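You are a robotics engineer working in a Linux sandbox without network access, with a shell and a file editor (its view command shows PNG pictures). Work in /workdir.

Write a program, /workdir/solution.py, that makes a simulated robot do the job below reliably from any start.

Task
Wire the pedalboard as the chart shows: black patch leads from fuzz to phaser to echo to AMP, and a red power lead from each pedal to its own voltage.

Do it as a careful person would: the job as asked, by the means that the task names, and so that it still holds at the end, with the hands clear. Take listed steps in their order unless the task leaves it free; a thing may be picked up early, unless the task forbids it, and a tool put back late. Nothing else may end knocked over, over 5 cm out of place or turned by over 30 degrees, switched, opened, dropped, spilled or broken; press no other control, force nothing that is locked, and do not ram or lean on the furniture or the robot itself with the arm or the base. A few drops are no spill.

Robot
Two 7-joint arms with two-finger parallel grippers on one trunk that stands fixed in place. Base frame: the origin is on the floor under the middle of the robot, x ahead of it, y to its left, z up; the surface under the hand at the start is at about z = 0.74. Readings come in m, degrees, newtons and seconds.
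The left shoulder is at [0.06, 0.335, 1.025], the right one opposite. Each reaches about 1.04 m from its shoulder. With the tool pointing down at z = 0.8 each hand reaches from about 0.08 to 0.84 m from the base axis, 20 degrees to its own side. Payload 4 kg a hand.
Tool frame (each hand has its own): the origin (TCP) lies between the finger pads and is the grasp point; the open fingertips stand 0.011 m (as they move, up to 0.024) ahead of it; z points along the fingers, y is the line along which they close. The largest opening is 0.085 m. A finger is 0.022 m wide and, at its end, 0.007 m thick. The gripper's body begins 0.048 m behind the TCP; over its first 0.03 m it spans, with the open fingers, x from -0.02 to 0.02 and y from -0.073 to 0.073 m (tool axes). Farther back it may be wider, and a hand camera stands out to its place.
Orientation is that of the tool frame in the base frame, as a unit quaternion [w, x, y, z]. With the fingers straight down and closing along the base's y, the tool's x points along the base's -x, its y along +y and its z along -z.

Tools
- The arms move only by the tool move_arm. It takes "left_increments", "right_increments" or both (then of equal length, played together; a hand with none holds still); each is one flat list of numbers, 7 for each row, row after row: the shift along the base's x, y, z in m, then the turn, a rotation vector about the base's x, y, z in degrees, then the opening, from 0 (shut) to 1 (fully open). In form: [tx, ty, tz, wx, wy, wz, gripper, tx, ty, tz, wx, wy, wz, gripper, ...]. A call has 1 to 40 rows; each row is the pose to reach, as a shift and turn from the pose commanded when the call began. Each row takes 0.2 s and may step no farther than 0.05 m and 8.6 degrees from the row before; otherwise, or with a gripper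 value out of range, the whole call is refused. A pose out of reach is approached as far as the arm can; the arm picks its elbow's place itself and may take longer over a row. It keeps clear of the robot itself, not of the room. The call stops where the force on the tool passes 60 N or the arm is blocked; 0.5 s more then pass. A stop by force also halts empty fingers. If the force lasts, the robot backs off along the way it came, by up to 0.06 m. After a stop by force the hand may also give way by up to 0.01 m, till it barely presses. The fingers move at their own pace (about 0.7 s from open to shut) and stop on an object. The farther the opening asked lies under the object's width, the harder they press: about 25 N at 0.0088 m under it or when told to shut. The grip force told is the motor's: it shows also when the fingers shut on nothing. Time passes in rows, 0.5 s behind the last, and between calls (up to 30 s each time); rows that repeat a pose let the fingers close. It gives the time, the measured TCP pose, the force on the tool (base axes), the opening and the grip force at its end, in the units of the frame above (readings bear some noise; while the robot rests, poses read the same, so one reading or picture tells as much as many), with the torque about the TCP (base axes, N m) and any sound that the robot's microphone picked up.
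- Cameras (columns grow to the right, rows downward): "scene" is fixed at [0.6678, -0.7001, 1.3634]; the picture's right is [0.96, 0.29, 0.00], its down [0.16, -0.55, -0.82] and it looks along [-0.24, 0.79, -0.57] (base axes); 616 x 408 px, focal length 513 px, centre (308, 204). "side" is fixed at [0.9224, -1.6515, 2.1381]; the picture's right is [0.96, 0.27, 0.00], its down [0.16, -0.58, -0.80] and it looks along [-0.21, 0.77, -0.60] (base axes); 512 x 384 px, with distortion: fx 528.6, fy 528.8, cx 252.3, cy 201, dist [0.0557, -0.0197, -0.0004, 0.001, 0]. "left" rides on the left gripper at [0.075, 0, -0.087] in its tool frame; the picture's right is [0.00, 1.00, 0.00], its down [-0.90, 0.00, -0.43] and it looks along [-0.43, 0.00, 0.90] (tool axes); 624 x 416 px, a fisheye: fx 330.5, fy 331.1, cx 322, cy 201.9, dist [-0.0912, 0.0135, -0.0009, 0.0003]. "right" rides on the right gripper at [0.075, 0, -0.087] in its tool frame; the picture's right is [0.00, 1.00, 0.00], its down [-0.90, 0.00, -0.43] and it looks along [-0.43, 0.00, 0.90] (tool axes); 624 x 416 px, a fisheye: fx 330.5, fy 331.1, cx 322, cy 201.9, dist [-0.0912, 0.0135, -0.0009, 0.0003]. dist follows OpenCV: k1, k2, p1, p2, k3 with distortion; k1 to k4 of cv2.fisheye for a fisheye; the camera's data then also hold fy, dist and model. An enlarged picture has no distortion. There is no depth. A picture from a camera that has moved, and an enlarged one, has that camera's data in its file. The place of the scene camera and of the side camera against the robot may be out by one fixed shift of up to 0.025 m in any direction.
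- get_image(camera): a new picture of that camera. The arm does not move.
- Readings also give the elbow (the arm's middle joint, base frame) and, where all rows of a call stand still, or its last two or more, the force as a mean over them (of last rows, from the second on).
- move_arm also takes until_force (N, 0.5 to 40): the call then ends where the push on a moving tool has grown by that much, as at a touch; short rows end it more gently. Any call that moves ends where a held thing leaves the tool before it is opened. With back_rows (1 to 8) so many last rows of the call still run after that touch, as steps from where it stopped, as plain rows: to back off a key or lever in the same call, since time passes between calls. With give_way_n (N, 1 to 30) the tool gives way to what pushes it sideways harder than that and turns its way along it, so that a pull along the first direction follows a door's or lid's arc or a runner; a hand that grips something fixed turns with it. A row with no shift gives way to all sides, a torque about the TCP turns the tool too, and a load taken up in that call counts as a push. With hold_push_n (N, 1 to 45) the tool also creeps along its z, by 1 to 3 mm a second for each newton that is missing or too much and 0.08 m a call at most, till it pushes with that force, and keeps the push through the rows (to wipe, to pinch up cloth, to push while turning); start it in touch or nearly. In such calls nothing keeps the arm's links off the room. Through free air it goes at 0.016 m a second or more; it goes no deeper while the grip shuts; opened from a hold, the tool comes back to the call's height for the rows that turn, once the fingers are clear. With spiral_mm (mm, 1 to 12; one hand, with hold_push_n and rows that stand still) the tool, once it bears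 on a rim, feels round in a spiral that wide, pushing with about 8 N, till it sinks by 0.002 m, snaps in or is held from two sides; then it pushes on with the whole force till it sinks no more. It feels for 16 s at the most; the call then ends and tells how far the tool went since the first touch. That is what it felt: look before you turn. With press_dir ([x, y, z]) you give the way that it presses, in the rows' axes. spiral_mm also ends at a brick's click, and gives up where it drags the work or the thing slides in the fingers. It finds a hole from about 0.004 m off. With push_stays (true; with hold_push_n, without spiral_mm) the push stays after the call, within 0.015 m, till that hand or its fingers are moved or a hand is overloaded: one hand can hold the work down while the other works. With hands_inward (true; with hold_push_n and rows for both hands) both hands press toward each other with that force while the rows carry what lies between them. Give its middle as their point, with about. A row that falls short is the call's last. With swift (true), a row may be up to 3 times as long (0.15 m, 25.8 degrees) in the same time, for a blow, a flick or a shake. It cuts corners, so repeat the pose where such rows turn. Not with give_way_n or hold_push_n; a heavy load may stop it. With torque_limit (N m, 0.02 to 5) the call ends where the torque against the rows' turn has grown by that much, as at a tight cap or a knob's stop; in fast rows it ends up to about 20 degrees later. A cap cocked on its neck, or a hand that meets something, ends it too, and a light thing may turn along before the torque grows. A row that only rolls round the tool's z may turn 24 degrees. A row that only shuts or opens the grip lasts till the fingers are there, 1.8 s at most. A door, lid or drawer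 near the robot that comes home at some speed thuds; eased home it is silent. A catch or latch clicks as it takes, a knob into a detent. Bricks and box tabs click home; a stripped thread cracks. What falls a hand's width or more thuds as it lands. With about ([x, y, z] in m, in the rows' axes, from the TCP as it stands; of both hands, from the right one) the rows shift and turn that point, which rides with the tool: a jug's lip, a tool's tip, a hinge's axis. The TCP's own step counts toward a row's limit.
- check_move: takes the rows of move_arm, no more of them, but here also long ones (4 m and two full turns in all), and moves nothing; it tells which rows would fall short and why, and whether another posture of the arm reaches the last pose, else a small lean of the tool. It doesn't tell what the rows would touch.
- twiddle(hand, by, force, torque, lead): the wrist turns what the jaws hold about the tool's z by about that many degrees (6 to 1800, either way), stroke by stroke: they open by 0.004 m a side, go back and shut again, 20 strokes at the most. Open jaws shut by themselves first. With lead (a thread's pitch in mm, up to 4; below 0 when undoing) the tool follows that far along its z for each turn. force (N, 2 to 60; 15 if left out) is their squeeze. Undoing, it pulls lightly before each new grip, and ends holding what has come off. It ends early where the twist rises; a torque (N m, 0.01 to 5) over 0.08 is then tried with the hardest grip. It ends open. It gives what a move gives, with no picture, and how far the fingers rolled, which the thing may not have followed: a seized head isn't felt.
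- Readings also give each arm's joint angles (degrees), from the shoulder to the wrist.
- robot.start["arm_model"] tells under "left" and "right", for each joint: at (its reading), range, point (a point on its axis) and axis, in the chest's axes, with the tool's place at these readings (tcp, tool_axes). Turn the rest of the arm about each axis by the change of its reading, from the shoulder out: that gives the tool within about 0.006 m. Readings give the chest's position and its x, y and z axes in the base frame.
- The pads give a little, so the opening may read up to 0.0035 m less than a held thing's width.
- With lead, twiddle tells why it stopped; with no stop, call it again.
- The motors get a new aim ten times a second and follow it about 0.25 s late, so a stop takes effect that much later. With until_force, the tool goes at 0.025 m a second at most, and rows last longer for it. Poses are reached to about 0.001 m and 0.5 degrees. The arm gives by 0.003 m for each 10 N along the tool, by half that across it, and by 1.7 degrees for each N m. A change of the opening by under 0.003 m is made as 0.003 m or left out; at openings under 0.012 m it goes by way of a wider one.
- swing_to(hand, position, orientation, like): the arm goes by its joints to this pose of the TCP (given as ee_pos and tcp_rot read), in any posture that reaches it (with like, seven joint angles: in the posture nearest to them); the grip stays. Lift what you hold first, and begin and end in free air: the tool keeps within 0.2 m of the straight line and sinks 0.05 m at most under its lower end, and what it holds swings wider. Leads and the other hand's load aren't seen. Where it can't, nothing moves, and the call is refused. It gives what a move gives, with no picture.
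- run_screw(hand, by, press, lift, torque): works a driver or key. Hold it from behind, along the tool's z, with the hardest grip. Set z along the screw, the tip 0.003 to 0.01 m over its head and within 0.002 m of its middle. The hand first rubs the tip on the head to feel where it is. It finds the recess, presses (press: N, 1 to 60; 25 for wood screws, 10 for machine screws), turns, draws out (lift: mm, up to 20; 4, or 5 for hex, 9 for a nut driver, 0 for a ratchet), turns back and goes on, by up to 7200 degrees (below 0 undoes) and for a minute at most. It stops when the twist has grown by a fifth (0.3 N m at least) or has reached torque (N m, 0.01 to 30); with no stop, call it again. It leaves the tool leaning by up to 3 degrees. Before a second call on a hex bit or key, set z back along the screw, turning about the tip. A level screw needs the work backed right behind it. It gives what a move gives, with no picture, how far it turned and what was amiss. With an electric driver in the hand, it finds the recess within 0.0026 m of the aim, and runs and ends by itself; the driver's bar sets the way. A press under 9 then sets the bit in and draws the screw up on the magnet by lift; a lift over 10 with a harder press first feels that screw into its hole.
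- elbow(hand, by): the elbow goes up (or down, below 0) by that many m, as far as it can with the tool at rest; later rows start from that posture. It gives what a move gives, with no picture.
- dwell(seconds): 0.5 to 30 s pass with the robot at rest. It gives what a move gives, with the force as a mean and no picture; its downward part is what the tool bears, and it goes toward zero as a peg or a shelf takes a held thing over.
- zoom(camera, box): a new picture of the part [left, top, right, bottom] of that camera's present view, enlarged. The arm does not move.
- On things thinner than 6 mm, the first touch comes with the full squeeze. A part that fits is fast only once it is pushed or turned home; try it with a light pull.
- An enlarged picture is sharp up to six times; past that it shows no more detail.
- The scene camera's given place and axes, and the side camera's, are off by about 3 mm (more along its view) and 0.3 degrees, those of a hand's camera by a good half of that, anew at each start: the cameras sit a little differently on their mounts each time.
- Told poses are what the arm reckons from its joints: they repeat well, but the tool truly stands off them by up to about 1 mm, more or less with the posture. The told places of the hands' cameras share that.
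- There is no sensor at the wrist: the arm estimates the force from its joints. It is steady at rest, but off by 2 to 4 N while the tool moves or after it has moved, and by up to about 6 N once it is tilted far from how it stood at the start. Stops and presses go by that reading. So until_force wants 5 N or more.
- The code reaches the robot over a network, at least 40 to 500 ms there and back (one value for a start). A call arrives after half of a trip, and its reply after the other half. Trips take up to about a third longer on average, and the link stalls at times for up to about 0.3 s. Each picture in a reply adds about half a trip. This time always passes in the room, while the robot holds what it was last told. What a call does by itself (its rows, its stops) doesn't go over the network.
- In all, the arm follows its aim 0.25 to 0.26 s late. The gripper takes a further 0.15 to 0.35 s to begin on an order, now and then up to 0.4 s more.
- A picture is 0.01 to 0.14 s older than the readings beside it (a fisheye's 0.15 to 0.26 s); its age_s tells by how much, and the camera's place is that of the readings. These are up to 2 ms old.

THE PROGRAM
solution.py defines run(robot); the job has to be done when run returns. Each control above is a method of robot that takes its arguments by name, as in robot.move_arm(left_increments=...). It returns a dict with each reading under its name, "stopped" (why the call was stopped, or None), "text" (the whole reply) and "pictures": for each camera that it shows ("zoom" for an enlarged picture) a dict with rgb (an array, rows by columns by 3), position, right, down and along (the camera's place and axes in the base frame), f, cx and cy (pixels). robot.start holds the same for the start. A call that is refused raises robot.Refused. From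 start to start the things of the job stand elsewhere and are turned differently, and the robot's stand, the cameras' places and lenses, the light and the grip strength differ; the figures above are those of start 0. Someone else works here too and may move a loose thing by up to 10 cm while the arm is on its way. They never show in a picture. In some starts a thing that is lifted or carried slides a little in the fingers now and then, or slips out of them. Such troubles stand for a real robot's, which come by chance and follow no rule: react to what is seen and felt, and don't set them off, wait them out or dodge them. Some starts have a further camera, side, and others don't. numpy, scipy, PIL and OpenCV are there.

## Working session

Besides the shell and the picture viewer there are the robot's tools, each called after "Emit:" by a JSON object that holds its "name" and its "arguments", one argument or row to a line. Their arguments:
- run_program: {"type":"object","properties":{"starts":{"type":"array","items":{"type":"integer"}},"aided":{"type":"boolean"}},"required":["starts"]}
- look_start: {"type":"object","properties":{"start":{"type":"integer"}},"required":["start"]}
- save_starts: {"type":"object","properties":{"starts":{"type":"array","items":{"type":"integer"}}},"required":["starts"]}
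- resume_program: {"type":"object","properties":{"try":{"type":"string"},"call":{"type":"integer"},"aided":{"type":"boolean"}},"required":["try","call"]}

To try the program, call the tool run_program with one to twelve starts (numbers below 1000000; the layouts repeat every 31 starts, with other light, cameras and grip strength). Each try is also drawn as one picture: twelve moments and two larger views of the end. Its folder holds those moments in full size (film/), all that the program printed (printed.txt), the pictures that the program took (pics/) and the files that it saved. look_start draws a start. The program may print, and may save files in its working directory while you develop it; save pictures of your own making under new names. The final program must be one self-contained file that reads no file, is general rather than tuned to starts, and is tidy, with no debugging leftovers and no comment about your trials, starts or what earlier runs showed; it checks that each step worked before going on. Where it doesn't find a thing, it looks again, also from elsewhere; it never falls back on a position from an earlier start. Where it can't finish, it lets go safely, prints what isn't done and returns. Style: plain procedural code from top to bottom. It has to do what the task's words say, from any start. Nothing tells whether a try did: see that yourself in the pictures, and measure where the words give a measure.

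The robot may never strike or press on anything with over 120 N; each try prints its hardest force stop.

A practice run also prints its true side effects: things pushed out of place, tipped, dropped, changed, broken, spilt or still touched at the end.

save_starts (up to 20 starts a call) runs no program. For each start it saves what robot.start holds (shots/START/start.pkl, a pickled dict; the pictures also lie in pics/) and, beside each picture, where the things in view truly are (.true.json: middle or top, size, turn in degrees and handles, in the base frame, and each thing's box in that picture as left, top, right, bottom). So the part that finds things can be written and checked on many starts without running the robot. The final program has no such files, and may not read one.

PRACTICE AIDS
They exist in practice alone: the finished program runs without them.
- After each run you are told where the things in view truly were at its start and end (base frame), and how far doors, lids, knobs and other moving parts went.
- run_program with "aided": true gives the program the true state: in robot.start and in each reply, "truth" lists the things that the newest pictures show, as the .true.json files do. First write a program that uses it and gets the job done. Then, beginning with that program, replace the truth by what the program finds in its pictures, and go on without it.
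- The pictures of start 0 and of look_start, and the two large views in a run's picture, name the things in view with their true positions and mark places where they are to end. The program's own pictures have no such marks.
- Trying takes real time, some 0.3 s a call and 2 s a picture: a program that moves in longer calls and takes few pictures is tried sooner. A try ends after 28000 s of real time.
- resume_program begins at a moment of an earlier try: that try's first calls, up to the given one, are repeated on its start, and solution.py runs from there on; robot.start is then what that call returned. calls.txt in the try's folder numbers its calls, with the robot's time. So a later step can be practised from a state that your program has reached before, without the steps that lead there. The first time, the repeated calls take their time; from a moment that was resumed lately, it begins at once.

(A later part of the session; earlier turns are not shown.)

```bash
cd /workdir; cat src/e_act.py
```

```text
# ---------------------------------------------------------------- handling a plug

def ready(board, hand):
    return lookout(board, 0.28) if hand == 'right' else (place(board, 0.08, 0.17, 1.03), (board[2], 0, 0))


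def take_turn(robot, job, hand):
    """Have only this hand over the table."""
    if job['working'] == hand:
        return
    if job['working']:
        other = job['working']
        go(robot, other, [ready(job['board'], other), (PARKED[other], (job['board'][2], 0, 0))], 0.0, settle=0)
    go(robot, hand, [ready(job['board'], hand)], 0.0)
    job['working'] = hand


def set_gap(robot, hand, gap):
    return nudge(robot, hand, np.zeros(3), gap, rows=3)


def let_go(robot, hand, gap):
    """Open the fingers and draw them straight up, clear of all cables."""
    if now[hand + '_finger_gap'] < gap - 0.003:
        set_gap(robot, hand, gap)
    position, angles = tool_pose(hand)[0], tool_angles(hand)
    if position[2] < TABLE + 0.10:
        go(robot, hand, [(position * [1, 1, 0] + (TABLE + 0.10) * UP, angles)], gap, step=0.02, settle=0)
    if position[2] < TABLE + 0.16:
        go(robot, hand, [(position * [1, 1, 0] + (TABLE + 0.16) * UP, angles)], gap + 0.012, step=0.03, settle=0)


def holds(hand, width):
    return -0.0036 < now[hand + '_finger_gap'] - width < 0.0016 and now[hand + '_finger_gap'] > 0.0008


def carry(robot, hand, stops):
    """Move what is held through the stops, but not against a cable that has caught."""
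    return go(robot, hand, stops, 0.0, step=0.02, turn=7.0, settle=0, until_force=SNAG)


def lay_down(robot, hand, stops, gap):
    """Carry what is held to the last stop, or as far as it will go, and leave it on the table."""
    position, angles = stops[-1]
    if now[hand + '_finger_gap'] > 0.0008:
        if not carry(robot, hand, stops[:-1] + [(position + 0.012 * UP, angles)]):
            position, angles = tool_pose(hand)[0] * [1, 1, 0] + position[2] * UP, tool_angles(hand)
        go(robot, hand, [(position, angles)], 0.0, step=0.004, settle=0, until_force=8.0)
    let_go(robot, hand, gap)


def close_look(robot, hand, plug):
    """The plug as seen from just above, or None if it is no longer there."""
    frame = (*plug['centre'][:2], plug['yaw'] + 90.0)
    picture = zoom_on(robot, hand, place(frame, [-0.06, -0.06, 0.06, 0.06], [-0.045, 0.045] * 2, TABLE))
    plan = make_plan([picture], frame, (-0.065, 0.065), (-0.05, 0.05))
    seen = centre_plug(plan, polish_plug(plan, plug['kind'], plug['centre'], plug['yaw']))
    log('close look', np.round((seen['centre'] - plug['centre']) @ attitude(plug['yaw']) * 1000, 1), round(wrap(seen['yaw'] - plug['yaw']), 1), round(seen['score'], 2), round(plug['score'], 2))  #D
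    mark('close', plug=plug, seen=seen)  #D
    return seen if seen['score'] > 0.4 else None


def pinch(robot, grip):
    """Come down from the hover, shut the fingers and tell whether they hold something of the right width."""
    hand, position, angles = grip['hand'], grip['position'], grip['angles']
    if go(robot, hand, [(position + 0.016 * UP, angles)], grip['gap'], step=0.01, until_force=SNAG):
        go(robot, hand, [(position, angles)], grip['gap'], step=0.004, until_force=9.0)
        log('down', np.round((tool_pose(hand)[0] - position) * 1000, 1), now[hand + '_force'], now['stopped'])  #D
        if tool_pose(hand)[0][2] < position[2] + 0.0018:
            set_gap(robot, hand, 0.0)
            log('gap', now[hand + '_finger_gap'], now[hand + '_grasp_force'], now[hand + '_force'])  #D
            return holds(hand, grip['width'])
    return False


def find_socket(robot, hand, board, kind, socket):
    """The board, shifted so that the socket is where the camera sees it between the fingers; None if unseen."""
    cell, half, search = 0.0002, (26 if kind == 'patch' else 23), 45
    z, u = np.mgrid[half + search:-half - search - 1:-1, -half - search:half + search + 1] * cell
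    grid = place(board, SOCKETS[socket] + u, 0.0, JACK_Z + z)
    picture = zoom_on(robot, hand, place(board, SOCKETS[socket] + np.array([-0.02, 0.02] * 2), [-0.02, -0.02, 0.075, 0.075], JACK_Z))
    radius = np.hypot(*np.mgrid[-half:half + 1, -half:half + 1]) * cell
    pattern = radius > 0.0038 if kind == 'patch' else abs(radius - 0.00375) < 0.0003
    face = sample(picture, np.float32(picture['rgb']).mean(2), grid)
    match = cv2.matchTemplate(face, cv2.GaussianBlur(np.float32(pattern), (0, 0), 1.5), cv2.TM_CCOEFF_NORMED)
    row, column = np.unravel_index(match.argmax(), match.shape)
    eye = picture['position']
    sight = grid[row + half, column + half] - eye
    shift = eye + sight * (JACK_Z - eye[2]) / sight[2] - place(board, SOCKETS[socket], 0.0, JACK_Z)
    log('socket', socket, round(float(match.max()), 2), np.round(np.array(on_board((0, 0, board[2]), shift)) * 1000, 1))  #D
    mark('socket', board=board, socket=socket, kind=kind)  #D
    return board + [shift[0], shift[1], 0.0] if match.max() > (0.7 if kind == 'patch' else 0.5) else None


def rock(robot, hand, centre, inward, shift, turn, gap):
    """Shift and turn the aim while the held plug, with centre on its axis, is rocked about that axis."""
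    position, axes = tool_pose(hand)
    angles = []
    for side in (10.0, -10.0):
        twist = Rotation.from_rotvec(side * inward, degrees=True).as_matrix()
        if reach_margin(hand, centre + twist @ (position - centre), twist @ axes) > 0.002:
            angles += [side / 2, side, side / 2, 0.0]
    angles = angles or [0.0, 0.0]
    shares = np.arange(1, len(angles) + 1) / len(angles)
    rows = [float(x) for t, a in zip(shares, angles) for x in (*(t * shift), *(t * turn + a * inward), gap / OPENING)]
    return note(robot.move_arm(**{hand + '_increments': rows}, about=[float(x) for x in centre - position]))


def press(robot, hand, centre, inward, travel, limit, gap):
    """Push a plug inward in short steps, rocking it where it binds, up to a snap or the end of the travel.

    The arm yields under the push; the aim makes up for that and gives way to side forces, so the plug stays
    straight. Gives how far the hand went."""
    (start, axes), idle, width = tool_pose(hand), np.array(now[hand + '_force']), now[hand + '_finger_gap']
    slope = np.tan(np.radians(tool_angles(hand)[1]))
    aim, relief, load = np.zeros(3), np.zeros(3), np.zeros(3)
    gone, stalls = 0.0, 0
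    while not now['snapped'] and gone < travel and stalls < 4 and (gap or now[hand + '_finger_gap'] > width - 0.0004):
        force, lag = -load @ inward, aim @ inward - gone
        step = np.clip(min((limit - force) / 2200, limit / 1500 - lag), 0.0, 0.003 if force < 4.0 else 0.002)
        side = load + force * inward
        relief = np.clip(relief + 0.0002 * side * ramp(np.linalg.norm(side), 2.0, 5.0), -0.0025, 0.0025)
        shift = (aim @ inward + step) * inward + relief + slope * max(lag, 0.0) * UP - aim
        turn = np.clip(Rotation.from_matrix(axes @ tool_pose(hand)[1].T).as_rotvec(degrees=True), -0.7, 0.7) * (force > 4.0)
        if force > 7.0 or lag > 0.0045:
            reply = rock(robot, hand, centre + gone * inward, inward, shift, turn, gap)
        else:
            reply = nudge(robot, hand, shift, gap, rows=2, turn=turn)
        aim, before = aim + shift, gone
        gone, load = (tool_pose(hand)[0] - start) @ inward, now[hand + '_force'] - idle
        stalls = stalls + 1 if step < 0.001 and gone - before < 0.0006 else 0
        log('   push aim %.1f gone %.1f F %.1f' % (aim @ inward * 1000, gone * 1000, -load @ inward), np.round(load @ attitude(bearing(inward)) * [1, 1, -1], 1)[1:], now[hand + '_finger_gap'], np.round(relief * 1000, 1), 'SNAP' * now['snapped'])  #D
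        if reply['stopped']:
            return gone
    if aim @ inward - gone > 0.0015:
        nudge(robot, hand, tool_pose(hand)[0] - start - aim, gap)
    return gone


def push_home(robot, board, grip, depth):
    """Close the fingers behind the barrel of a plug that stands in its socket, and push it till it snaps."""
    hand, shape, inward = grip['hand'], PLUGS[grip['kind']], heading(board[2])
    full, gap = shape['tip'] - BARREL, shape['cable'] + 0.0015
    for limit in (16.0, 22.0):
        log('BOOT', round(depth, 4))  #D
        position, angles = socket_stop(board, grip, depth - 0.034)
        set_gap(robot, hand, 0.022)
        go(robot, hand, [(position, angles), (position - 0.009 * UP, angles)], 0.022, step=0.006, until_force=SNAG)
        set_gap(robot, hand, gap)
        centre = place(board, SOCKETS[grip['socket']], shape['tip'] - depth + 0.034, JACK_Z)
        press(robot, hand, centre, inward, full - depth + 0.016, limit, gap)
        if now['snapped']:
            return True
        depth -= 0.004
    return False


def insert(robot, board, grip, rise):
    """Work the plug into its socket. Gives 'home', 'out' (it is before the socket again) or 'stuck'."""
    hand, tip, inward = grip['hand'], PLUGS[grip['kind']]['tip'], heading(board[2])
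    full, depth, now['snapped'] = tip - BARREL, -0.005, False
    go(robot, hand, [socket_stop(board, grip, depth, rise)], 0.0, step=0.01, until_force=SNAG)
    centre = place(board, SOCKETS[grip['socket']], tip - depth, JACK_Z + rise)
    depth += press(robot, hand, centre, inward, full + 0.010, 14.0, 0.0)
    if depth < 0.4 * full and not now['snapped']:
        log('PULL', round(depth, 4))  #D
        return 'out' if carry(robot, hand, [socket_stop(board, grip, -STAND_OFF)]) or depth < 0.003 else 'stuck'
    return 'home' if now['snapped'] or push_home(robot, board, grip, min(depth, full - 0.004)) else 'stuck'


def take(robot, grip):
    """Go above the grip's place, look closely at its plug and pinch. Gives the grip as it is held, or None."""
    hand, plug = grip['hand'], grip['plug']
    arrived = go(robot, hand, grip_stops(grip)[:1], grip['gap'])
    seen = arrived and plug and close_look(robot, hand, plug)
    if seen:
        grip = take_grip(dict(grip, plug=seen), seen['centre'] - grip['rest'] * heading(seen['yaw']), seen['yaw'] + grip['turn'])
    if arrived and (seen or 'socket' not in grip) and pinch(robot, grip):
        return grip
    let_go(robot, hand, grip['gap'])
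    return None


def connect(robot, job, grip):
    """Take the plug, carry it to its socket and push it home; else put it back. Gives what became of it."""
    hand, board = grip['hand'], job['board']
    grip = take(robot, grip)
    if not grip:
        return 'out'
    position, axes = tool_pose(hand)
    grip['held'] = (grip['plug']['centre'] - position) @ axes * [1, 0, 1]
    way = carry_stops(board, grip)
    arrived = carry(robot, hand, way[:3]) and holds(hand, grip['width'])
    arrived = arrived and go(robot, hand, way[3:], 0.0, step=0.012, until_force=SNAG)
    log('carried', arrived, now[hand + '_finger_gap'], now[hand + '_force'], now[hand + '_joint angles'])  #D
    for rise in (0.0, 0.003, -0.003) if arrived else ():
        seen = find_socket(robot, hand, board, grip['kind'], grip['socket']) if holds(hand, grip['width']) else None
        if seen is None:
            break
        board = seen
        result = insert(robot, board, grip, rise)
        if result != 'out':
            let_go(robot, hand, grip['width'] + 0.009)
            return result
    above = tool_pose(hand)[0] * [1, 1, 0] + max(way[2][0][2], tool_pose(hand)[0][2]) * UP
    lifted = tool_pose(hand)[0][2] > way[0][0][2] + 0.02
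    lay_down(robot, hand, [(above, tool_angles(hand)), way[1]] * int(lifted) + [way[0]], grip['gap'])
    return 'out'


# ---------------------------------------------------------------- the job

def search_board(robot, job):
    """Look for the board afresh, with the right hand out of the fixed camera's way."""
    for spot, yaw in (((0.40, -0.30, 1.20), 0.0), ((0.36, -0.02, 1.20), 45.0), ((0.30, -0.62, 1.16), 0.0)):
        go(robot, 'right', [(np.array(spot), (yaw, 10, 0))], 0.0)
        board, score = spot_board([note(robot.get_image(camera=c))['pictures'][c] for c in ('scene', 'right')])
        log('search', board, score)  #D
        if score > 2.0:
            job['board'] = board
            return


def survey(robot, job):
    """Look down on the table; update the board's pose and give the plan, or None if the board isn't found."""
    take_turn(robot, job, 'right')
    for attempt in range(4):
        board = job['board']
        go(robot, 'right', [lookout(board, (0.28, 0.22, 0.33)[(job['view'] + attempt) % 3])], 0.0)
        pictures = [zoom_on(robot, 'right', place(board, [a, a, b, b], [-0.11, 0.31] * 2, [BOX_Z[1], TABLE] * 2))
                    for a, b in ((-0.09, 0.3), (0.22, 0.61))]
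        fitted, match = fit_board(pictures, board)
        log('survey', np.round(fitted, 4), round(match, 2), now['clock'])  #D
        if match < 0.2:
            search_board(robot, job)
            continue
        job['board'] = fitted
        if np.hypot(*(fitted - board)[:2]) < 0.03:
            mark('survey', board=fitted, seated=job['seated'], earlier=job['earlier'], table=job['table'])  #D
            return make_plan(pictures, fitted, (-0.1, 0.64), (-0.03, 0.34))
    return None


def check_seats(robot, job):
    """Survey the table, and strike off the sockets that are seen to be empty from two sides. Gives the plan."""
    suspects = [(kind, sockets, socket) for kind in PLUGS for sockets in job['seated'][kind] for socket in sockets]
    for look in range(2):
        plan = survey(robot, job)
        if plan is None:
            return None
        suspects = [(kind, sockets, socket) for kind, sockets, socket in suspects if seat_score(plan, job['board'], kind, socket) < 0.3]
        if not suspects:
            break
        log('SUSPECT', [s[2] for s in suspects])  #D
        job['view'] += 1
    for kind, sockets, socket in suspects:
        sockets.remove(socket)
        job['stuck'].discard(socket)
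    return plan


def read_table(job, plan):
    """The leads of each kind, each with how sure their pairing is. Adds to the plan where there is room."""
    job['table'] = job['table'] or table_outline(plan)
    map_hidden(plan, filled(job))
    found, leads, plugs = {}, [], []
    for kind in PLUGS:
        loose = find_plugs(plan, job['table'], kind)
        found[kind] = find_leads(plan, job['table'], kind, loose, job['seated'][kind], job['earlier'][kind])
        job['earlier'][kind] = [np.array([end['centre'] for end in lead['ends']]) for lead in found[kind][0]
                                if all(end and 'socket' not in end for end in lead['ends'])]
        leads += found[kind][0]
        plugs += [plug for plug in loose if plug['score'] > 0.6]
    map_room(plan, leads, plugs)
    map_overhead(plan, leads, filled(job))
    return found


def plug_one_end(robot, job, plan, ends, sockets, done, most_risk):
    """Try the best grip that plugs one of the ends into one of the sockets. Tells whether there was one."""
    grips, refusals = [], []
    for (lead, end), socket in itertools.product(ends, sockets):
        plug = lead['ends'][end]
        if plug and within(job['table'], plug['centre']) > 0.0 and failures(job, plug['centre']) % 3 < 2:
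            risk = 0.0 if done else mate_risk(job, lead, end, socket)
            grips += [dict(grip, cost=grip['cost'] + risk + 2.5 * failures(job, plug['centre']))
                      for grip in (plugging_grips(job, plan, plug, socket) if risk < most_risk else ())]
    for grip in sorted(grips, key=lambda grip: grip['cost']):
        sort = (grip['hand'], grip['socket'], grip['plug']['yaw'])
        if refusals.count(sort) == 3:
            continue
        take_turn(robot, job, grip['hand'])
        home = socket_stop(job['board'], grip, PLUGS[grip['kind']]['tip'] - BARREL + 0.006)
        log('try', grip['hand'], grip['socket'], np.int32(np.array(on_board(job['board'], grip['plug']['centre'])) * 1000), grip['angles'][1:], grip['lean'], 'gap', round(grip['gap'], 4), 'retreat', round(grip['retreat'], 3), round(grip['cost'], 1))  #D
        if can_follow(robot, grip['hand'], grip_stops(grip) + carry_stops(job['board'], grip) + [home]):
            result = connect(robot, job, grip)
            log({'home': 'SEATED', 'out': 'FAILED', 'stuck': 'STUCK'}[result], grip['socket'], now['clock'])  #D
            if result == 'out':
                job['failed'].append(grip['plug']['centre'])
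            else:
                done.append(grip['socket'])
                job['stuck'].update([grip['socket']] * (result == 'stuck'))
            return True
        refusals.append(sort)
    return False


def best_shifts(job, plan, ends, leads, connections):
    """The best ways to lay one of the ends where it can be seen and taken, clear of the connections."""
    grips = sorted((grip for lead, end in ends for grip in shifting_grips(job, plan, lead, end, leads)), key=lambda grip: grip['cost'])
    shifts, spots = [], []
    for grip in grips:
        spot = (grip['hand'], grip['rest'], grip['yaw'], grip['turn'])
        if spots.count(spot) < 2 and len(spots) < 24:
            spots.append(spot)
            shifts += filter(None, [lay_stops(job, plan, grip, connections)])
    return sorted(shifts, key=lambda shift: shift['cost'])


def shift_one_end(robot, job, shifts):
    """Carry out the first of the shifts that the arm can follow. Tells whether there was one."""
    for shift in shifts[:8]:
        take_turn(robot, job, shift['hand'])
        log('SHIFT', shift['hand'], np.int32(np.array(on_board(job['board'], shift['point'])) * 1000), np.round(shift['angles']), shift['rest'], 'to', np.int32(np.array(on_board(job['board'], shift['bed'])) * 1000), int(wrap(shift['bed_yaw'] - job['board'][2])), round(shift['cost'], 1))  #D
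        if can_follow(robot, shift['hand'], grip_stops(shift) + shift['stops']):
            job['failed'].append(shift['point'])
            if take(robot, shift):
                lay_down(robot, shift['hand'], shift['stops'], shift['gap'])
                plug = shift['lead']['ends'][shift['end']]
                for pair in job['earlier'][plug['kind']] if plug else ():
                    pair[np.all(pair == plug['centre'], axis=1)] = shift['bed']
            return True
    return False


def loose_ends(leads):
    return [(lead, end) for lead in leads if lead['ends'][0] and 'socket' not in lead['ends'][0] for end in (0, 1)]


def make_way(robot, job, plan, ends, leads, kind, index):
    """Lay aside one of the ends that the connection would cover. Tells whether there was one to move."""
    board = job['board']
    later = made(job) + list(WIRING['patch']) + [WIRING[kind][index]]
    plugs = [(lead['ends'][end], lead, end) for lead, end in ends if lead['ends'][end] and lead['ends'][end]['score'] > 0.6]
    for plug, lead, end in sorted(plugs, key=lambda item: on_board(board, item[0]['centre'])[1]):
        if clear_of(board, [WIRING[kind][index]], plug['centre']) < 0.027 and failures(job, plug['centre']) < 3:
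            log('WAY', np.int32(np.array(on_board(job['board'], plug['centre'])) * 1000))  #D
            shifts = [shift for shift in best_shifts(job, plan, [(lead, end)], leads, later) if shift['cost'] < 16]
            if shift_one_end(robot, job, shifts):
                return True
    return False


def next_step(robot, job, plan, kind, index, attempt):
    """Bring a connection one step on: make way for it, plug in one end, or lay a plug where it can be taken."""
    board, found = job['board'], read_table(job, plan)
    (leads, margin), all_leads = found[kind], found['patch'][0] + found['power'][0]
    log('leads', [(round(l['cost'], 1), [e and (e.get('socket') or (*np.int32(np.array(on_board(job['board'], e['centre'])) * 1000).tolist(), int(wrap(e['yaw'] - job['board'][2])), round(float(e['score']), 2))) for e in l['ends']]) for l in leads], round(margin, 1))  #D
    done = job['seated'][kind][index]
    sockets = [socket for socket in WIRING[kind][index] if socket not in done]
    if done:
        ends = [(lead, 1) for lead in leads if lead['ends'][0] and lead['ends'][0].get('socket') == done[0]]
        unsure = margin < 3.0 or ends[0][0]['ends'][1] is None
        if unsure and attempt == 0:
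            log('UNSURE')  #D
            return
        if not (unsure and attempt < 4) and plug_one_end(robot, job, plan, ends, sockets, done, np.inf):
            return
    else:
        ends = sorted(loose_ends(leads), key=lambda e: on_board(board, e[0]['ends'][e[1]]['centre'])[1] if e[0]['ends'][e[1]] else 1.0)
        ends = [(lead, end) for lead, end in ends if lead is ends[0][0] or attempt >= 9]
        others = [(lead, end) for lead, end in loose_ends(all_leads) if not any(lead is chosen for chosen, _ in ends)]
        if attempt < 7 and make_way(robot, job, plan, others, all_leads, kind, index):
            return
        if plug_one_end(robot, job, plan, ends, sockets, done, 5.5 if attempt < 8 else np.inf):
            return
        ends = ends[:1] if attempt < 8 else ends
    if not shift_one_end(robot, job, best_shifts(job, plan, ends, all_leads, made(job))):
        job['failed'] += [lead['ends'][end]['centre'] for lead, end in ends if lead['ends'][end]]
        log('NOTHING TO DO')  #D


def wire(robot, job):
    """Work through the connections in the chart's order. One that won't go is left till the others are made."""
    connections = [(kind, index) for kind in WIRING for index in range(3)]
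    tries = dict.fromkeys(connections, 0)
    for step in range(80):
        plan = check_seats(robot, job)
        unmade = [c for c in connections if len(job['seated'][c[0]][c[1]]) < 2 and tries[c] < 20]
        if plan is None or not unmade:
            return
        kind, index = min(unmade, key=lambda c: tries[c] // 14)
        before = len(filled(job))
        next_step(robot, job, plan, kind, index, tries[kind, index])
        progress = len(filled(job)) > before
        tries[kind, index] = 0 if progress else tries[kind, index] + 1
        job['view'] = 0 if progress else job['view'] + 1


def run(robot):
    note(robot.start)
    for hand in SHOULDER:
        lenses[hand] = mount(hand, robot.start['pictures'][hand])
    board, score = spot_board([robot.start['pictures'][camera] for camera in ('scene', 'left', 'right')])
    job = {'board': board, 'table': None, 'working': None, 'view': 0, 'failed': [], 'stuck': set(),
           'seated': {kind: [[], [], []] for kind in WIRING}, 'earlier': {kind: [] for kind in WIRING}}
    try:
        for hand in ('left', 'right'):
            flip_wrist(robot, hand)
            true_camera(robot, hand)
            if hand == 'left':
                go(robot, hand, [(PARKED[hand], (board[2], 0, 0))], 0.0, settle=0)
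        if score < 2.0:
            search_board(robot, job)
        wire(robot, job)
    except robot.Refused as refusal:
        print('The robot refused a move:', refusal)
        let_go(robot, job['working'] or 'right', 0.024)
    missing = [socket for socket in SOCKETS if socket not in filled(job) or socket in job['stuck']]
    print('Not plugged home: ' + ', '.join(missing) if missing else 'All six leads are connected.')
```

```bash
cd /workdir; cat src/d_plan.py
```

```text
# ---------------------------------------------------------------- choosing a grip

def beneath(points):
    return points * [1, 1, 0] + (TABLE + 0.005) * UP


def map_room(plan, leads, plugs):
    """Add to the plan the places taken by cables and plugs, and how far each place is from them."""
    taken = np.uint8(np.maximum(plan['patch'], plan['power']) > 0.45)
    hanging = [lead['path'][k:k + 2] for lead in leads if lead['path'] is not None
               for k in np.flatnonzero(lead['path'][:-1, 2] > TABLE + 0.009)]
    for piece in hanging:
        paint(plan, taken, piece, 9, 0)
    for piece in hanging:
        paint(plan, taken, beneath(piece), 4, 1)
    for plug in plugs:
        shape = PLUGS[plug['kind']]
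        paint(plan, taken, beneath(plug_line(plug, -0.010, 0.011)), int(2000 * shape['radius']) - 1, 1)
        paint(plan, taken, beneath(plug_line(plug, BARREL, shape['tip'] - 0.002)), 5, 1)
    plan.update(plugs=plugs, taken=taken, room=ndimage.distance_transform_edt(taken == 0) / 1000)


def without(plan, lead):
    """The plan with the room that there will be once the lead is lifted."""
    taken = plan['taken'].copy()
    paint(plan, taken, lead['path'], 11, 0)
    for plug in filter(None, lead['ends']):
        paint(plan, taken, plug_line(plug, -TAIL, PLUGS[plug['kind']]['tip']), 19, 0)
    return dict(plan, room=ndimage.distance_transform_edt(taken == 0) / 1000)


def map_overhead(plan, leads, sockets):
    """Add to the plan the points that a plug may lie under: cables, seated plugs and the board's front edge."""
    board = plan['frame']
    points = [lead['path'] for lead in leads if lead['path'] is not None]
    points += [place(board, SOCKETS[socket], np.arange(0.0, 0.045, 0.005), JACK_Z) for socket in sockets]
    plan['overhead'] = np.vstack(points + [place(board, np.arange(-0.03, 0.5, 0.005), 0.012, BOX_Z[0])])


def way_out(plan, plug):
    """How far the plug must be drawn back so that it lifts nothing with its front."""
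    tip = PLUGS[plug['kind']]['tip']
    behind, across, _ = ((plan['overhead'] - plug['centre']) @ attitude(plug['yaw'])).T
    crossing = (abs(across) < 0.007) & (behind < 0.0) & (-behind < tip + 0.004)
    return np.max(tip + 0.012 + behind[crossing], initial=0.0)


def room_at(plan, points):
    return read(plan, 'room', beneath(points))


def finger_room(plan, position, axes, gap):
    """How far the nearest cable or plug is from the middle of either fingertip."""
    x, y = np.meshgrid(np.linspace(-0.009, 0.009, 5), [-gap / 2 - 0.0035, gap / 2 + 0.0035])
    return room_at(plan, position + np.c_[x.ravel(), y.ravel(), np.full(10, FINGERTIP)] @ axes.T).min()


def hand_shape(gap):
    """Points on the outside of the gripper and its camera, in the tool frame."""
    z = np.linspace(FINGERTIP, -0.1, 22)
    levels = [-0.1, -0.068, -0.027, -0.013, FINGERTIP]
    x = np.interp(z, levels, [0.042, 0.022, 0.016, 0.012, 0.011])
    y = np.interp(z, levels, [0.045, 0.067, gap / 2 + 0.032, gap / 2 + 0.014, gap / 2 + 0.007])
    camera = [(a, b, c) for a, c in ((0.098, -0.072), (0.075, -0.082), (0.055, -0.09)) for b in (-0.025, 0, 0.025)]
    return np.vstack([np.c_[a * x, b * y, z] for a in (-1, 1) for b in (-1, 0, 1)] + [camera])


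def board_room(job, position, axes, gap):
    """How far the hand, coming down from above, stays from the board, its knobs and the seated plugs."""
    solids = [(-0.03, 0.498, -0.12, 0.011, BOX_Z[0]), (-0.016, 0.484, -0.1, 0.0, BOX_Z[1]),
              (-0.005, 0.473, -0.1, -0.02, BOX_Z[1] + 0.017), (-0.1, 0.6, -0.4, -0.11, 1.06)]
    solids += [(SOCKETS[s] - 0.007, SOCKETS[s] + 0.007, 0.0, 0.042, JACK_Z + 0.007) for s in filled(job)]
    points = position + hand_shape(gap) @ axes.T
    u, v = on_board(job['board'], points)
    u0, u1, v0, v1, top = np.array(solids).T[..., None]
    return np.max([u0 - u, u - u1, v0 - v, v - v1, points[:, 2] - top], axis=0).min()


def filled(job):
    return [socket for kind in PLUGS for sockets in job['seated'][kind] for socket in sockets]


def failures(job, point):
    return sum(np.linalg.norm(point - earlier) < 0.012 for earlier in job['failed'])


def grip_pose(point, angles, gap, ahead, floor):
    """Where the TCP stands to take a thing lying along the yaw, with the fingertips that far above the table."""
    axes = attitude(*angles)
    lowest = min((axes @ (x, y, FINGERTIP))[2] for x in (-0.011, 0.011) for y in (-gap / 2 - 0.007, gap / 2 + 0.007))
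    upward = -attitude(angles[0], 0.0, angles[2])[:, 2]
    position = point + ahead * heading(angles[0])
    return position + upward * (TABLE + floor - lowest - position[2]) / upward[2]


def holding(held, centre, angles):
    """The stop at which a point held in the tool frame comes to a place."""
    return centre - attitude(*angles) @ held, tuple(angles)


def worst_reach(hand, stops):
    """The smallest reach margin along a way, also counting the room left in the wrist's last joint."""
    margin = np.inf
    for (start, first), (end, last) in zip(stops, stops[1:]):
        first, last = (np.array([wound_yaw(hand, p, a[0]), *a[1:]]) for p, a in ((start, first), (end, last)))
        for t in np.linspace(0, 1, 2 + int(np.linalg.norm(end - start) / 0.05)):
            position, angles = start + t * (end - start), first + t * (last - first)
            twist = abs(angles[0] - middle_yaw(hand, position))
            margin = min(margin, reach_margin(hand, position, attitude(*angles)), 0.002 * (172.0 - twist))
            if margin < 0:
                return margin
    return margin


def socket_stop(board, grip, depth, rise=0.0):
    """The stop at which the held plug's tip is that deep in its socket."""
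    centre = place(board, SOCKETS[grip['socket']], PLUGS[grip['kind']]['tip'] - depth, JACK_Z + rise)
    return holding(grip['held'], centre, (board[2], grip['angles'][1], grip['lean']))


def take_grip(grip, point, yaw):
    """The grip, set on a point of a lead that runs along the yaw."""
    angles = (yaw, *grip['angles'][1:])
    position = grip_pose(point, angles, grip['gap'], grip['ahead'], grip['floor'])
    return dict(grip, angles=angles, position=position, held=(point - position) @ attitude(*angles))


def grip_stops(grip):
    return [(grip['position'] + HOVER * UP, grip['angles']), (grip['position'], grip['angles'])]


def hoist_stops(board, grip):
    """Up till the whole lead hangs free, then down so that its other plug comes to lie on its bed."""
    centre, yaw = grip['landing']
    shape, angles = PLUGS[grip['kind']], (board[2], 28.0, 0.0)
    start = grip['plug']['centre'] - grip['retreat'] * heading(grip['angles'][0])
    foot = centre + (shape['tip'] - 0.006) * heading(yaw) + shape['droop'] * heading(board[2])
    slant = grip['slant'] * (foot - start)
    stops = [holding(grip['held'], start + 0.6 * slant + 0.19 * UP, grip['angles']),
             holding(grip['held'], start + slant + HOIST * UP, angles)]
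    for back, height in ((0.0, HOIST), (0.0, HOIST - 0.055), (0.06, 0.215), (0.10, 0.145)):
        stops.append(holding(grip['held'], foot - back * heading(yaw) + height * UP, angles))
    return stops + [socket_stop(board, grip, -STAND_OFF, 0.07)]


def carry_stops(board, grip):
    """From the table to just before the socket: drawn clear, lifted, hoisted if the lead is loose, across and down."""
    clear = grip['position'] - grip['retreat'] * heading(grip['angles'][0])
    stops = [(clear + 0.002 * UP, grip['angles']), (clear + (JACK_Z + CARRY - TABLE - 0.006) * UP, grip['angles'])]
    stops += hoist_stops(board, grip) if 'landing' in grip else []
    return stops + [socket_stop(board, grip, -STAND_OFF, CARRY), socket_stop(board, grip, -STAND_OFF)]


def fit_fingers(job, plan, grip, point, yaw, least_room):
    """The grip set on the point with the opening that has most room, and a cost for its tightness; or None."""
    options = []
    for play, tightness in ((0.011, 0.0), (0.0075, 1.0), (0.005, 2.5)):
        fitted = take_grip(dict(grip, gap=grip['width'] + play), point, yaw)
        axes = attitude(*fitted['angles'])
        room = finger_room(plan, fitted['position'], axes, fitted['gap'])
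        if room >= least_room and board_room(job, fitted['position'], axes, fitted['gap']) > 0.003:
            options.append(dict(fitted, cost=tightness + 2 * ramp(room, 0.007, 0.004) + 12 * ramp(room, 0.004, 0.0)))
            if room > 0.0055:
                break
    return min(options, key=lambda option: option['cost'], default=None)


def plugging_grips(job, plan, plug, socket):
    """The ways to take a plug so that it can go straight into the socket, each with a cost."""
    shape, board, grips = PLUGS[plug['kind']], job['board'], []
    common = {'kind': plug['kind'], 'plug': plug, 'socket': socket, 'width': 2 * shape['radius'], 'floor': 0.0007,
              'rest': 0.0, 'turn': 0, 'retreat': way_out(plan, plug)}
    for pitch, roll, back in itertools.product((8, 15, 0, 22, 29, -6), (0, -5, 5), (0.0, 0.005)):
        front = FINGERTIP * np.sin(np.radians(pitch)) + 0.011 * np.cos(np.radians(pitch))
        grip = dict(common, angles=(0, pitch, roll), ahead=BARREL - 0.004 - front - back)
        grip = fit_fingers(job, plan, grip, plug['centre'], plug['yaw'], 0.0042)
        if not grip or board_room(job, carry_stops(board, dict(grip, lean=0))[0][0], attitude(*grip['angles']), grip['gap']) < 0.002:
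            continue
        cost = grip['cost'] + 0.06 * abs(pitch - 10) + 0.3 * abs(roll) + 150 * back + 40 * grip['retreat']
        for hand in SHOULDER:
            for lean in (0, -12, 12):
                option = dict(grip, hand=hand, lean=lean)
                home = socket_stop(board, option, shape['tip'] - BARREL + 0.008)
                margin = worst_reach(hand, grip_stops(option) + carry_stops(board, option) + [home])
                if margin > 0.004:
                    extra = 0.1 * abs(lean) + 2.5 * ramp(margin, 0.035, 0.004) + (1.5 if hand == 'left' else 0)
                    grips.append(dict(option, cost=cost + extra))
                if margin > 0.03:
                    break
    return grips


def turning(path):
    return wrap(np.diff(bearing(np.diff(path, axis=0)))).sum()


def clear_of(board, connections, points):
    """How far points are from where these leads will hang, or from where their plugs will bar the hand."""
    x, spots = np.linspace(-1, 1, 41), [(-1.0, -1.0)]
    for sockets in connections:
        low, high = min(SOCKETS[s] for s in sockets), max(SOCKETS[s] for s in sockets)
        sag = min(np.sqrt(0.136 ** 2 - (high - low) ** 2 / 4), 0.11) if high > low else 0.0
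        for share in (1.0, 0.7, 0.4) if high - low < 0.14 else (1.0,):
            spots += zip((low + high + x * (high - low)) / 2, 0.045 + share * sag * (1 - x * x) ** 0.7)
        spots += itertools.product((low, high), (0.02, 0.04, 0.062))
    return spatial.cKDTree(spots).query(np.stack(on_board(board, points), -1))[0]


def made(job):
    return [sockets for kind in PLUGS for sockets in job['seated'][kind] if sockets]


def exposure(board, lead, connections):
    """How surely these connections will leave neither plug of a loose lead where it can be taken, from 0 to 1."""
    centres = np.array([plug['centre'] for plug in lead['ends'] if plug])
    return np.maximum(ramp(clear_of(board, connections, centres), 0.04, 0.02), ramp(on_board(board, centres)[1], 0.064, 0.054)).min()


def bed_costs(job, plan, centres, yaws, connections):
    """How badly plugs would lie at these places: crowded, near an edge or the board, covered or hard to reach."""
    board = job['board']
    along, across = (g.reshape(-1, 1, 1) for g in np.meshgrid((-0.025, -0.012, 0.0, 0.012, 0.025), (-0.012, 0.0, 0.012)))
    bed = centres + along * heading(yaws) + across * heading(yaws + 90.0)
    (u, v), room = on_board(board, bed), room_at(plan, bed)
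    cost = 5 * ramp(room.min(0), 0.016, 0.0) + 5 * ramp(room, 0.03, 0.0).mean(0) + 12 * ramp(clear_of(board, connections, centres), 0.04, 0.02)
    cost += 10 * ramp(within(job['table'], bed).min(0), 0.04, 0.0) + 10 * ramp(v.min(0), 0.075, 0.03) + 4 * ramp(u.max(0), 0.51, 0.53)
    spans = {hand: np.linalg.norm((centres - 0.04 * heading(yaws) - SHOULDER[hand])[:, :2], axis=1) for hand in SHOULDER}
    return cost + np.minimum(6 * ramp(abs(spans['right'] - 0.485), 0.2, 0.25), 2.5 + 6 * ramp(spans['left'], 0.64, 0.7))


def landings(job, plan, lead, socket):
    """Beds for the other plug of a lead that is hoisted to the socket, best first, each with its cost."""
    board = job['board']
    u, v, turn = (g.ravel() for g in np.meshgrid(np.arange(-0.03, 0.53, 0.01), np.arange(0.07, 0.26, 0.01), np.arange(-135, 136, 15)))
    centres, yaws = place(board, u, v, TABLE + 0.006), board[2] + turn
    bends = centres - 0.15 * heading(yaws)
    strain = np.linalg.norm(bends - place(board, SOCKETS[socket], 0.15, TABLE + 0.006), axis=1)
    near = (strain < 0.13) & (np.hypot(u - SOCKETS[socket], v - 0.04) < 0.25)
    cost = bed_costs(job, without(plan, lead), centres[near], yaws[near], made(job))
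    cost += 4 * ramp(strain[near], 0.06, 0.13) + 2 * ramp(abs(turn[near]), 90, 135) + 2 * ramp(within(job['table'], bends[near]), 0.0, -0.05)
    return [(cost[i], (centres[near][i], yaws[near][i])) for i in np.argsort(cost)[:400]]


def hoisting(board, grip, beds):
    """The grip with the best of the beds that the arm can serve, or None."""
    for cost, landing in beds:
        option = dict(grip, landing=landing, slant=1.0, cost=grip['cost'] + cost)
        if worst_reach(grip['hand'], hoist_stops(board, option)[2:]) > 0.01:
            for slant in (0.0, 0.3, 0.6, 1.0, 1.4):
                if worst_reach(grip['hand'], carry_stops(board, dict(option, slant=slant))[1:5]) > 0.004:
                    return dict(option, slant=slant)
    return None


def first_end_grips(job, plan, lead, end, socket, sockets):
    """The ways to hoist a loose lead by one end and plug that into the socket, one of the connection's two."""
    board, kind = job['board'], lead['ends'][end]['kind']
    grips = sorted(plugging_grips(job, plan, lead['ends'][end], socket), key=lambda grip: grip['cost'])
    if not grips:
        return []
    mate_on_right = (turning(lead['path']) > 0) == (end == 0)
    twisted = mate_on_right == (SOCKETS[socket] == max(SOCKETS[s] for s in sockets))
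    urgency = 3 * exposure(board, lead, made(job) + list(WIRING[kind][:2])) - 8 * on_board(board, lead['path'])[1].mean()
    beds = landings(job, plan, lead, socket)
    best = [hoisting(board, grip, beds) for hand in SHOULDER for grip in [g for g in grips if g['hand'] == hand][:3]]
    return [dict(grip, cost=grip['cost'] + 1.5 * twisted - urgency) for grip in best if grip]


def lead_points(lead, end):
    """Places to take hold of a lead near one end: point, yaw toward that end, way on to the barrel, thickness."""
    plug, points = lead['ends'][end], []
    kind = next(e for e in lead['ends'] if e)['kind']
    if plug:
        spots = [(-0.004, 2 * PLUGS[kind]['radius']), (-0.012, 2 * PLUGS[kind]['radius'])] + [(0.03, 0.0063)] * (kind == 'patch')
        points = [(plug['centre'] + s * heading(plug['yaw']), plug['yaw'], -s, width) for s, width in spots]
    path = lead['path'] if end == 0 else lead['path'][::-1]
    for k in range(3, len(path) - 3, 2):
        rest = TAIL + 0.005 * k
        if path[k, 2] < TABLE + 0.006 and abs(turning(path[k - 3:k + 4])) < 50 and rest < 0.24:
            points.append((path[k] * [1, 1, 0] + (TABLE + 0.002) * UP, bearing(path[k - 2] - path[k + 2]), rest, PLUGS[kind]['cable']))
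    return points


def shifting_grips(job, plan, lead, end, leads):
    """The ways to take hold of a lead so as to lay one of its plugs somewhere better, each with a cost."""
    others = np.vstack([np.zeros((1, 3))] + [other['path'] for other in leads if other is not lead and other['path'] is not None])
    plug, grips = lead['ends'][end], []
    common = {'lead': lead, 'end': end, 'retreat': way_out(plan, plug) if plug else 0.0}
    for point, yaw, rest, width in lead_points(lead, end):
        thick = width > 0.01
        if within(job['table'], point) < 0.006:
            continue
        crowding = 0.0 if thick else 6 * ramp(np.linalg.norm((others - point)[:, :2], axis=1).min(), 0.012, 0.006)
        for turn, (pitch, roll) in itertools.product((0, 180), TILTS):
            grip = dict(common, angles=(0, pitch, roll), ahead=-FINGERTIP * np.sin(np.radians(pitch)), width=width, rest=rest, yaw=yaw,
                        point=point, turn=turn, floor=0.0005 if thick and not roll else -0.0007, plug=plug if rest < TAIL else None)
            grip = fit_fingers(job, plan, grip, point, yaw + turn, 0.0) if thick or not roll else None
            for hand in SHOULDER if grip else ():
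                margin = worst_reach(hand, grip_stops(grip))
                cost = grip['cost'] + crowding + 30 * abs(rest) + 0.03 * abs(pitch) + 0.08 * abs(roll) + 0.002 * turn
                cost += 2.5 * failures(job, point) + 1.5 * ramp(margin, 0.03, 0.004) + (0.7 if hand == 'left' else 0)
                if margin > 0.004:
                    grips.append(dict(grip, hand=hand, cost=cost))
    return grips


def lay_choices(board, grip):
    """Places for the gripped point, with the yaws that its plug gets there: turned by the hand, or trailing."""
    turns = np.arange(-120, 121, 20) if grip['plug'] else [0]
    u, v, turn = (g.ravel() for g in np.meshgrid(np.arange(0.04, 0.55, 0.012), np.arange(0.062, 0.28, 0.012), turns))
    points = place(board, u, v, grip['point'][2])
    if grip['plug']:
        return points, grip['yaw'] + turn
    lead, end = grip['lead'], grip['end']
    back = (lead['ends'][end]['centre'] if lead['ends'][end] else lead['path'][-end]) - points
    taut = np.linalg.norm(back[:, :2], axis=1) > grip['rest'] + 0.015
    taut &= abs(wrap(bearing(back) - grip['yaw'])) < 120
    return points[taut], bearing(back[taut])


def lay_stops(job, plan, grip, connections):
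    """The stops that lay the gripped plug on a free part of the table, clear of the connections, and their cost."""
    board, mate = job['board'], grip['lead']['ends'][1 - grip['end']]
    points, yaws = lay_choices(board, grip)
    centres, turn, shift = points + grip['rest'] * heading(yaws), wrap(yaws - grip['yaw']), points - grip['point']
    distance = np.linalg.norm(shift, axis=1)
    cost = bed_costs(job, plan, centres, yaws, connections) + 3 * ramp(room_at(plan, points), 0.012, 0.0)
    cost += 8 * ramp(within(job['table'], points), 0.025, 0.0) + 2 * ramp(abs(wrap(yaws - board[2])), 120, 180)
    cost += 16 * distance + 0.02 * abs(turn) + 6 * ramp(distance, 0.04, 0.02)
    for other in plan['plugs']:
        if other is not grip['lead']['ends'][grip['end']]:
            offset = other['centre'] - grip['point']
            nearest = np.clip(shift @ offset / (distance ** 2 + 1e-9), 0, 1)[:, None] * shift
            cost += 3 * ramp(np.linalg.norm(offset - nearest, axis=1), 0.025, 0.012)
    if mate:
        span = np.linalg.norm(points - 0.03 * heading(yaws) - mate['centre'] + 0.05 * heading(mate['yaw']), axis=1)
        cost += (300 if 'socket' in mate else 40) * np.maximum(span - (CABLE - 0.05 - max(grip['rest'], 0.0)), 0)
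    clear = grip['position'] - grip['retreat'] * heading(grip['yaw']) + 0.003 * UP
    lift = (0.055 if grip['plug'] else 0.02 if grip['lead']['ends'][grip['end']] else 0.04 + 0.5 * grip['rest']) * UP
    for i in np.argsort(cost)[:300]:
        angles = (grip['angles'][0] + turn[i], grip['angles'][1], 0.0)
        goal = holding(grip['held'], points[i] + 0.002 * UP, angles)[0]
        stops = [(clear, grip['angles']), (clear + lift, grip['angles']), (goal + lift, angles), (goal, angles)]
        if min(board_room(job, p, attitude(*a), grip['gap']) for p, a in stops) > 0.002 and worst_reach(grip['hand'], stops) > 0.006:
            return dict(grip, stops=stops, bed=centres[i], bed_yaw=yaws[i], cost=grip['cost'] + cost[i])
    return None
```

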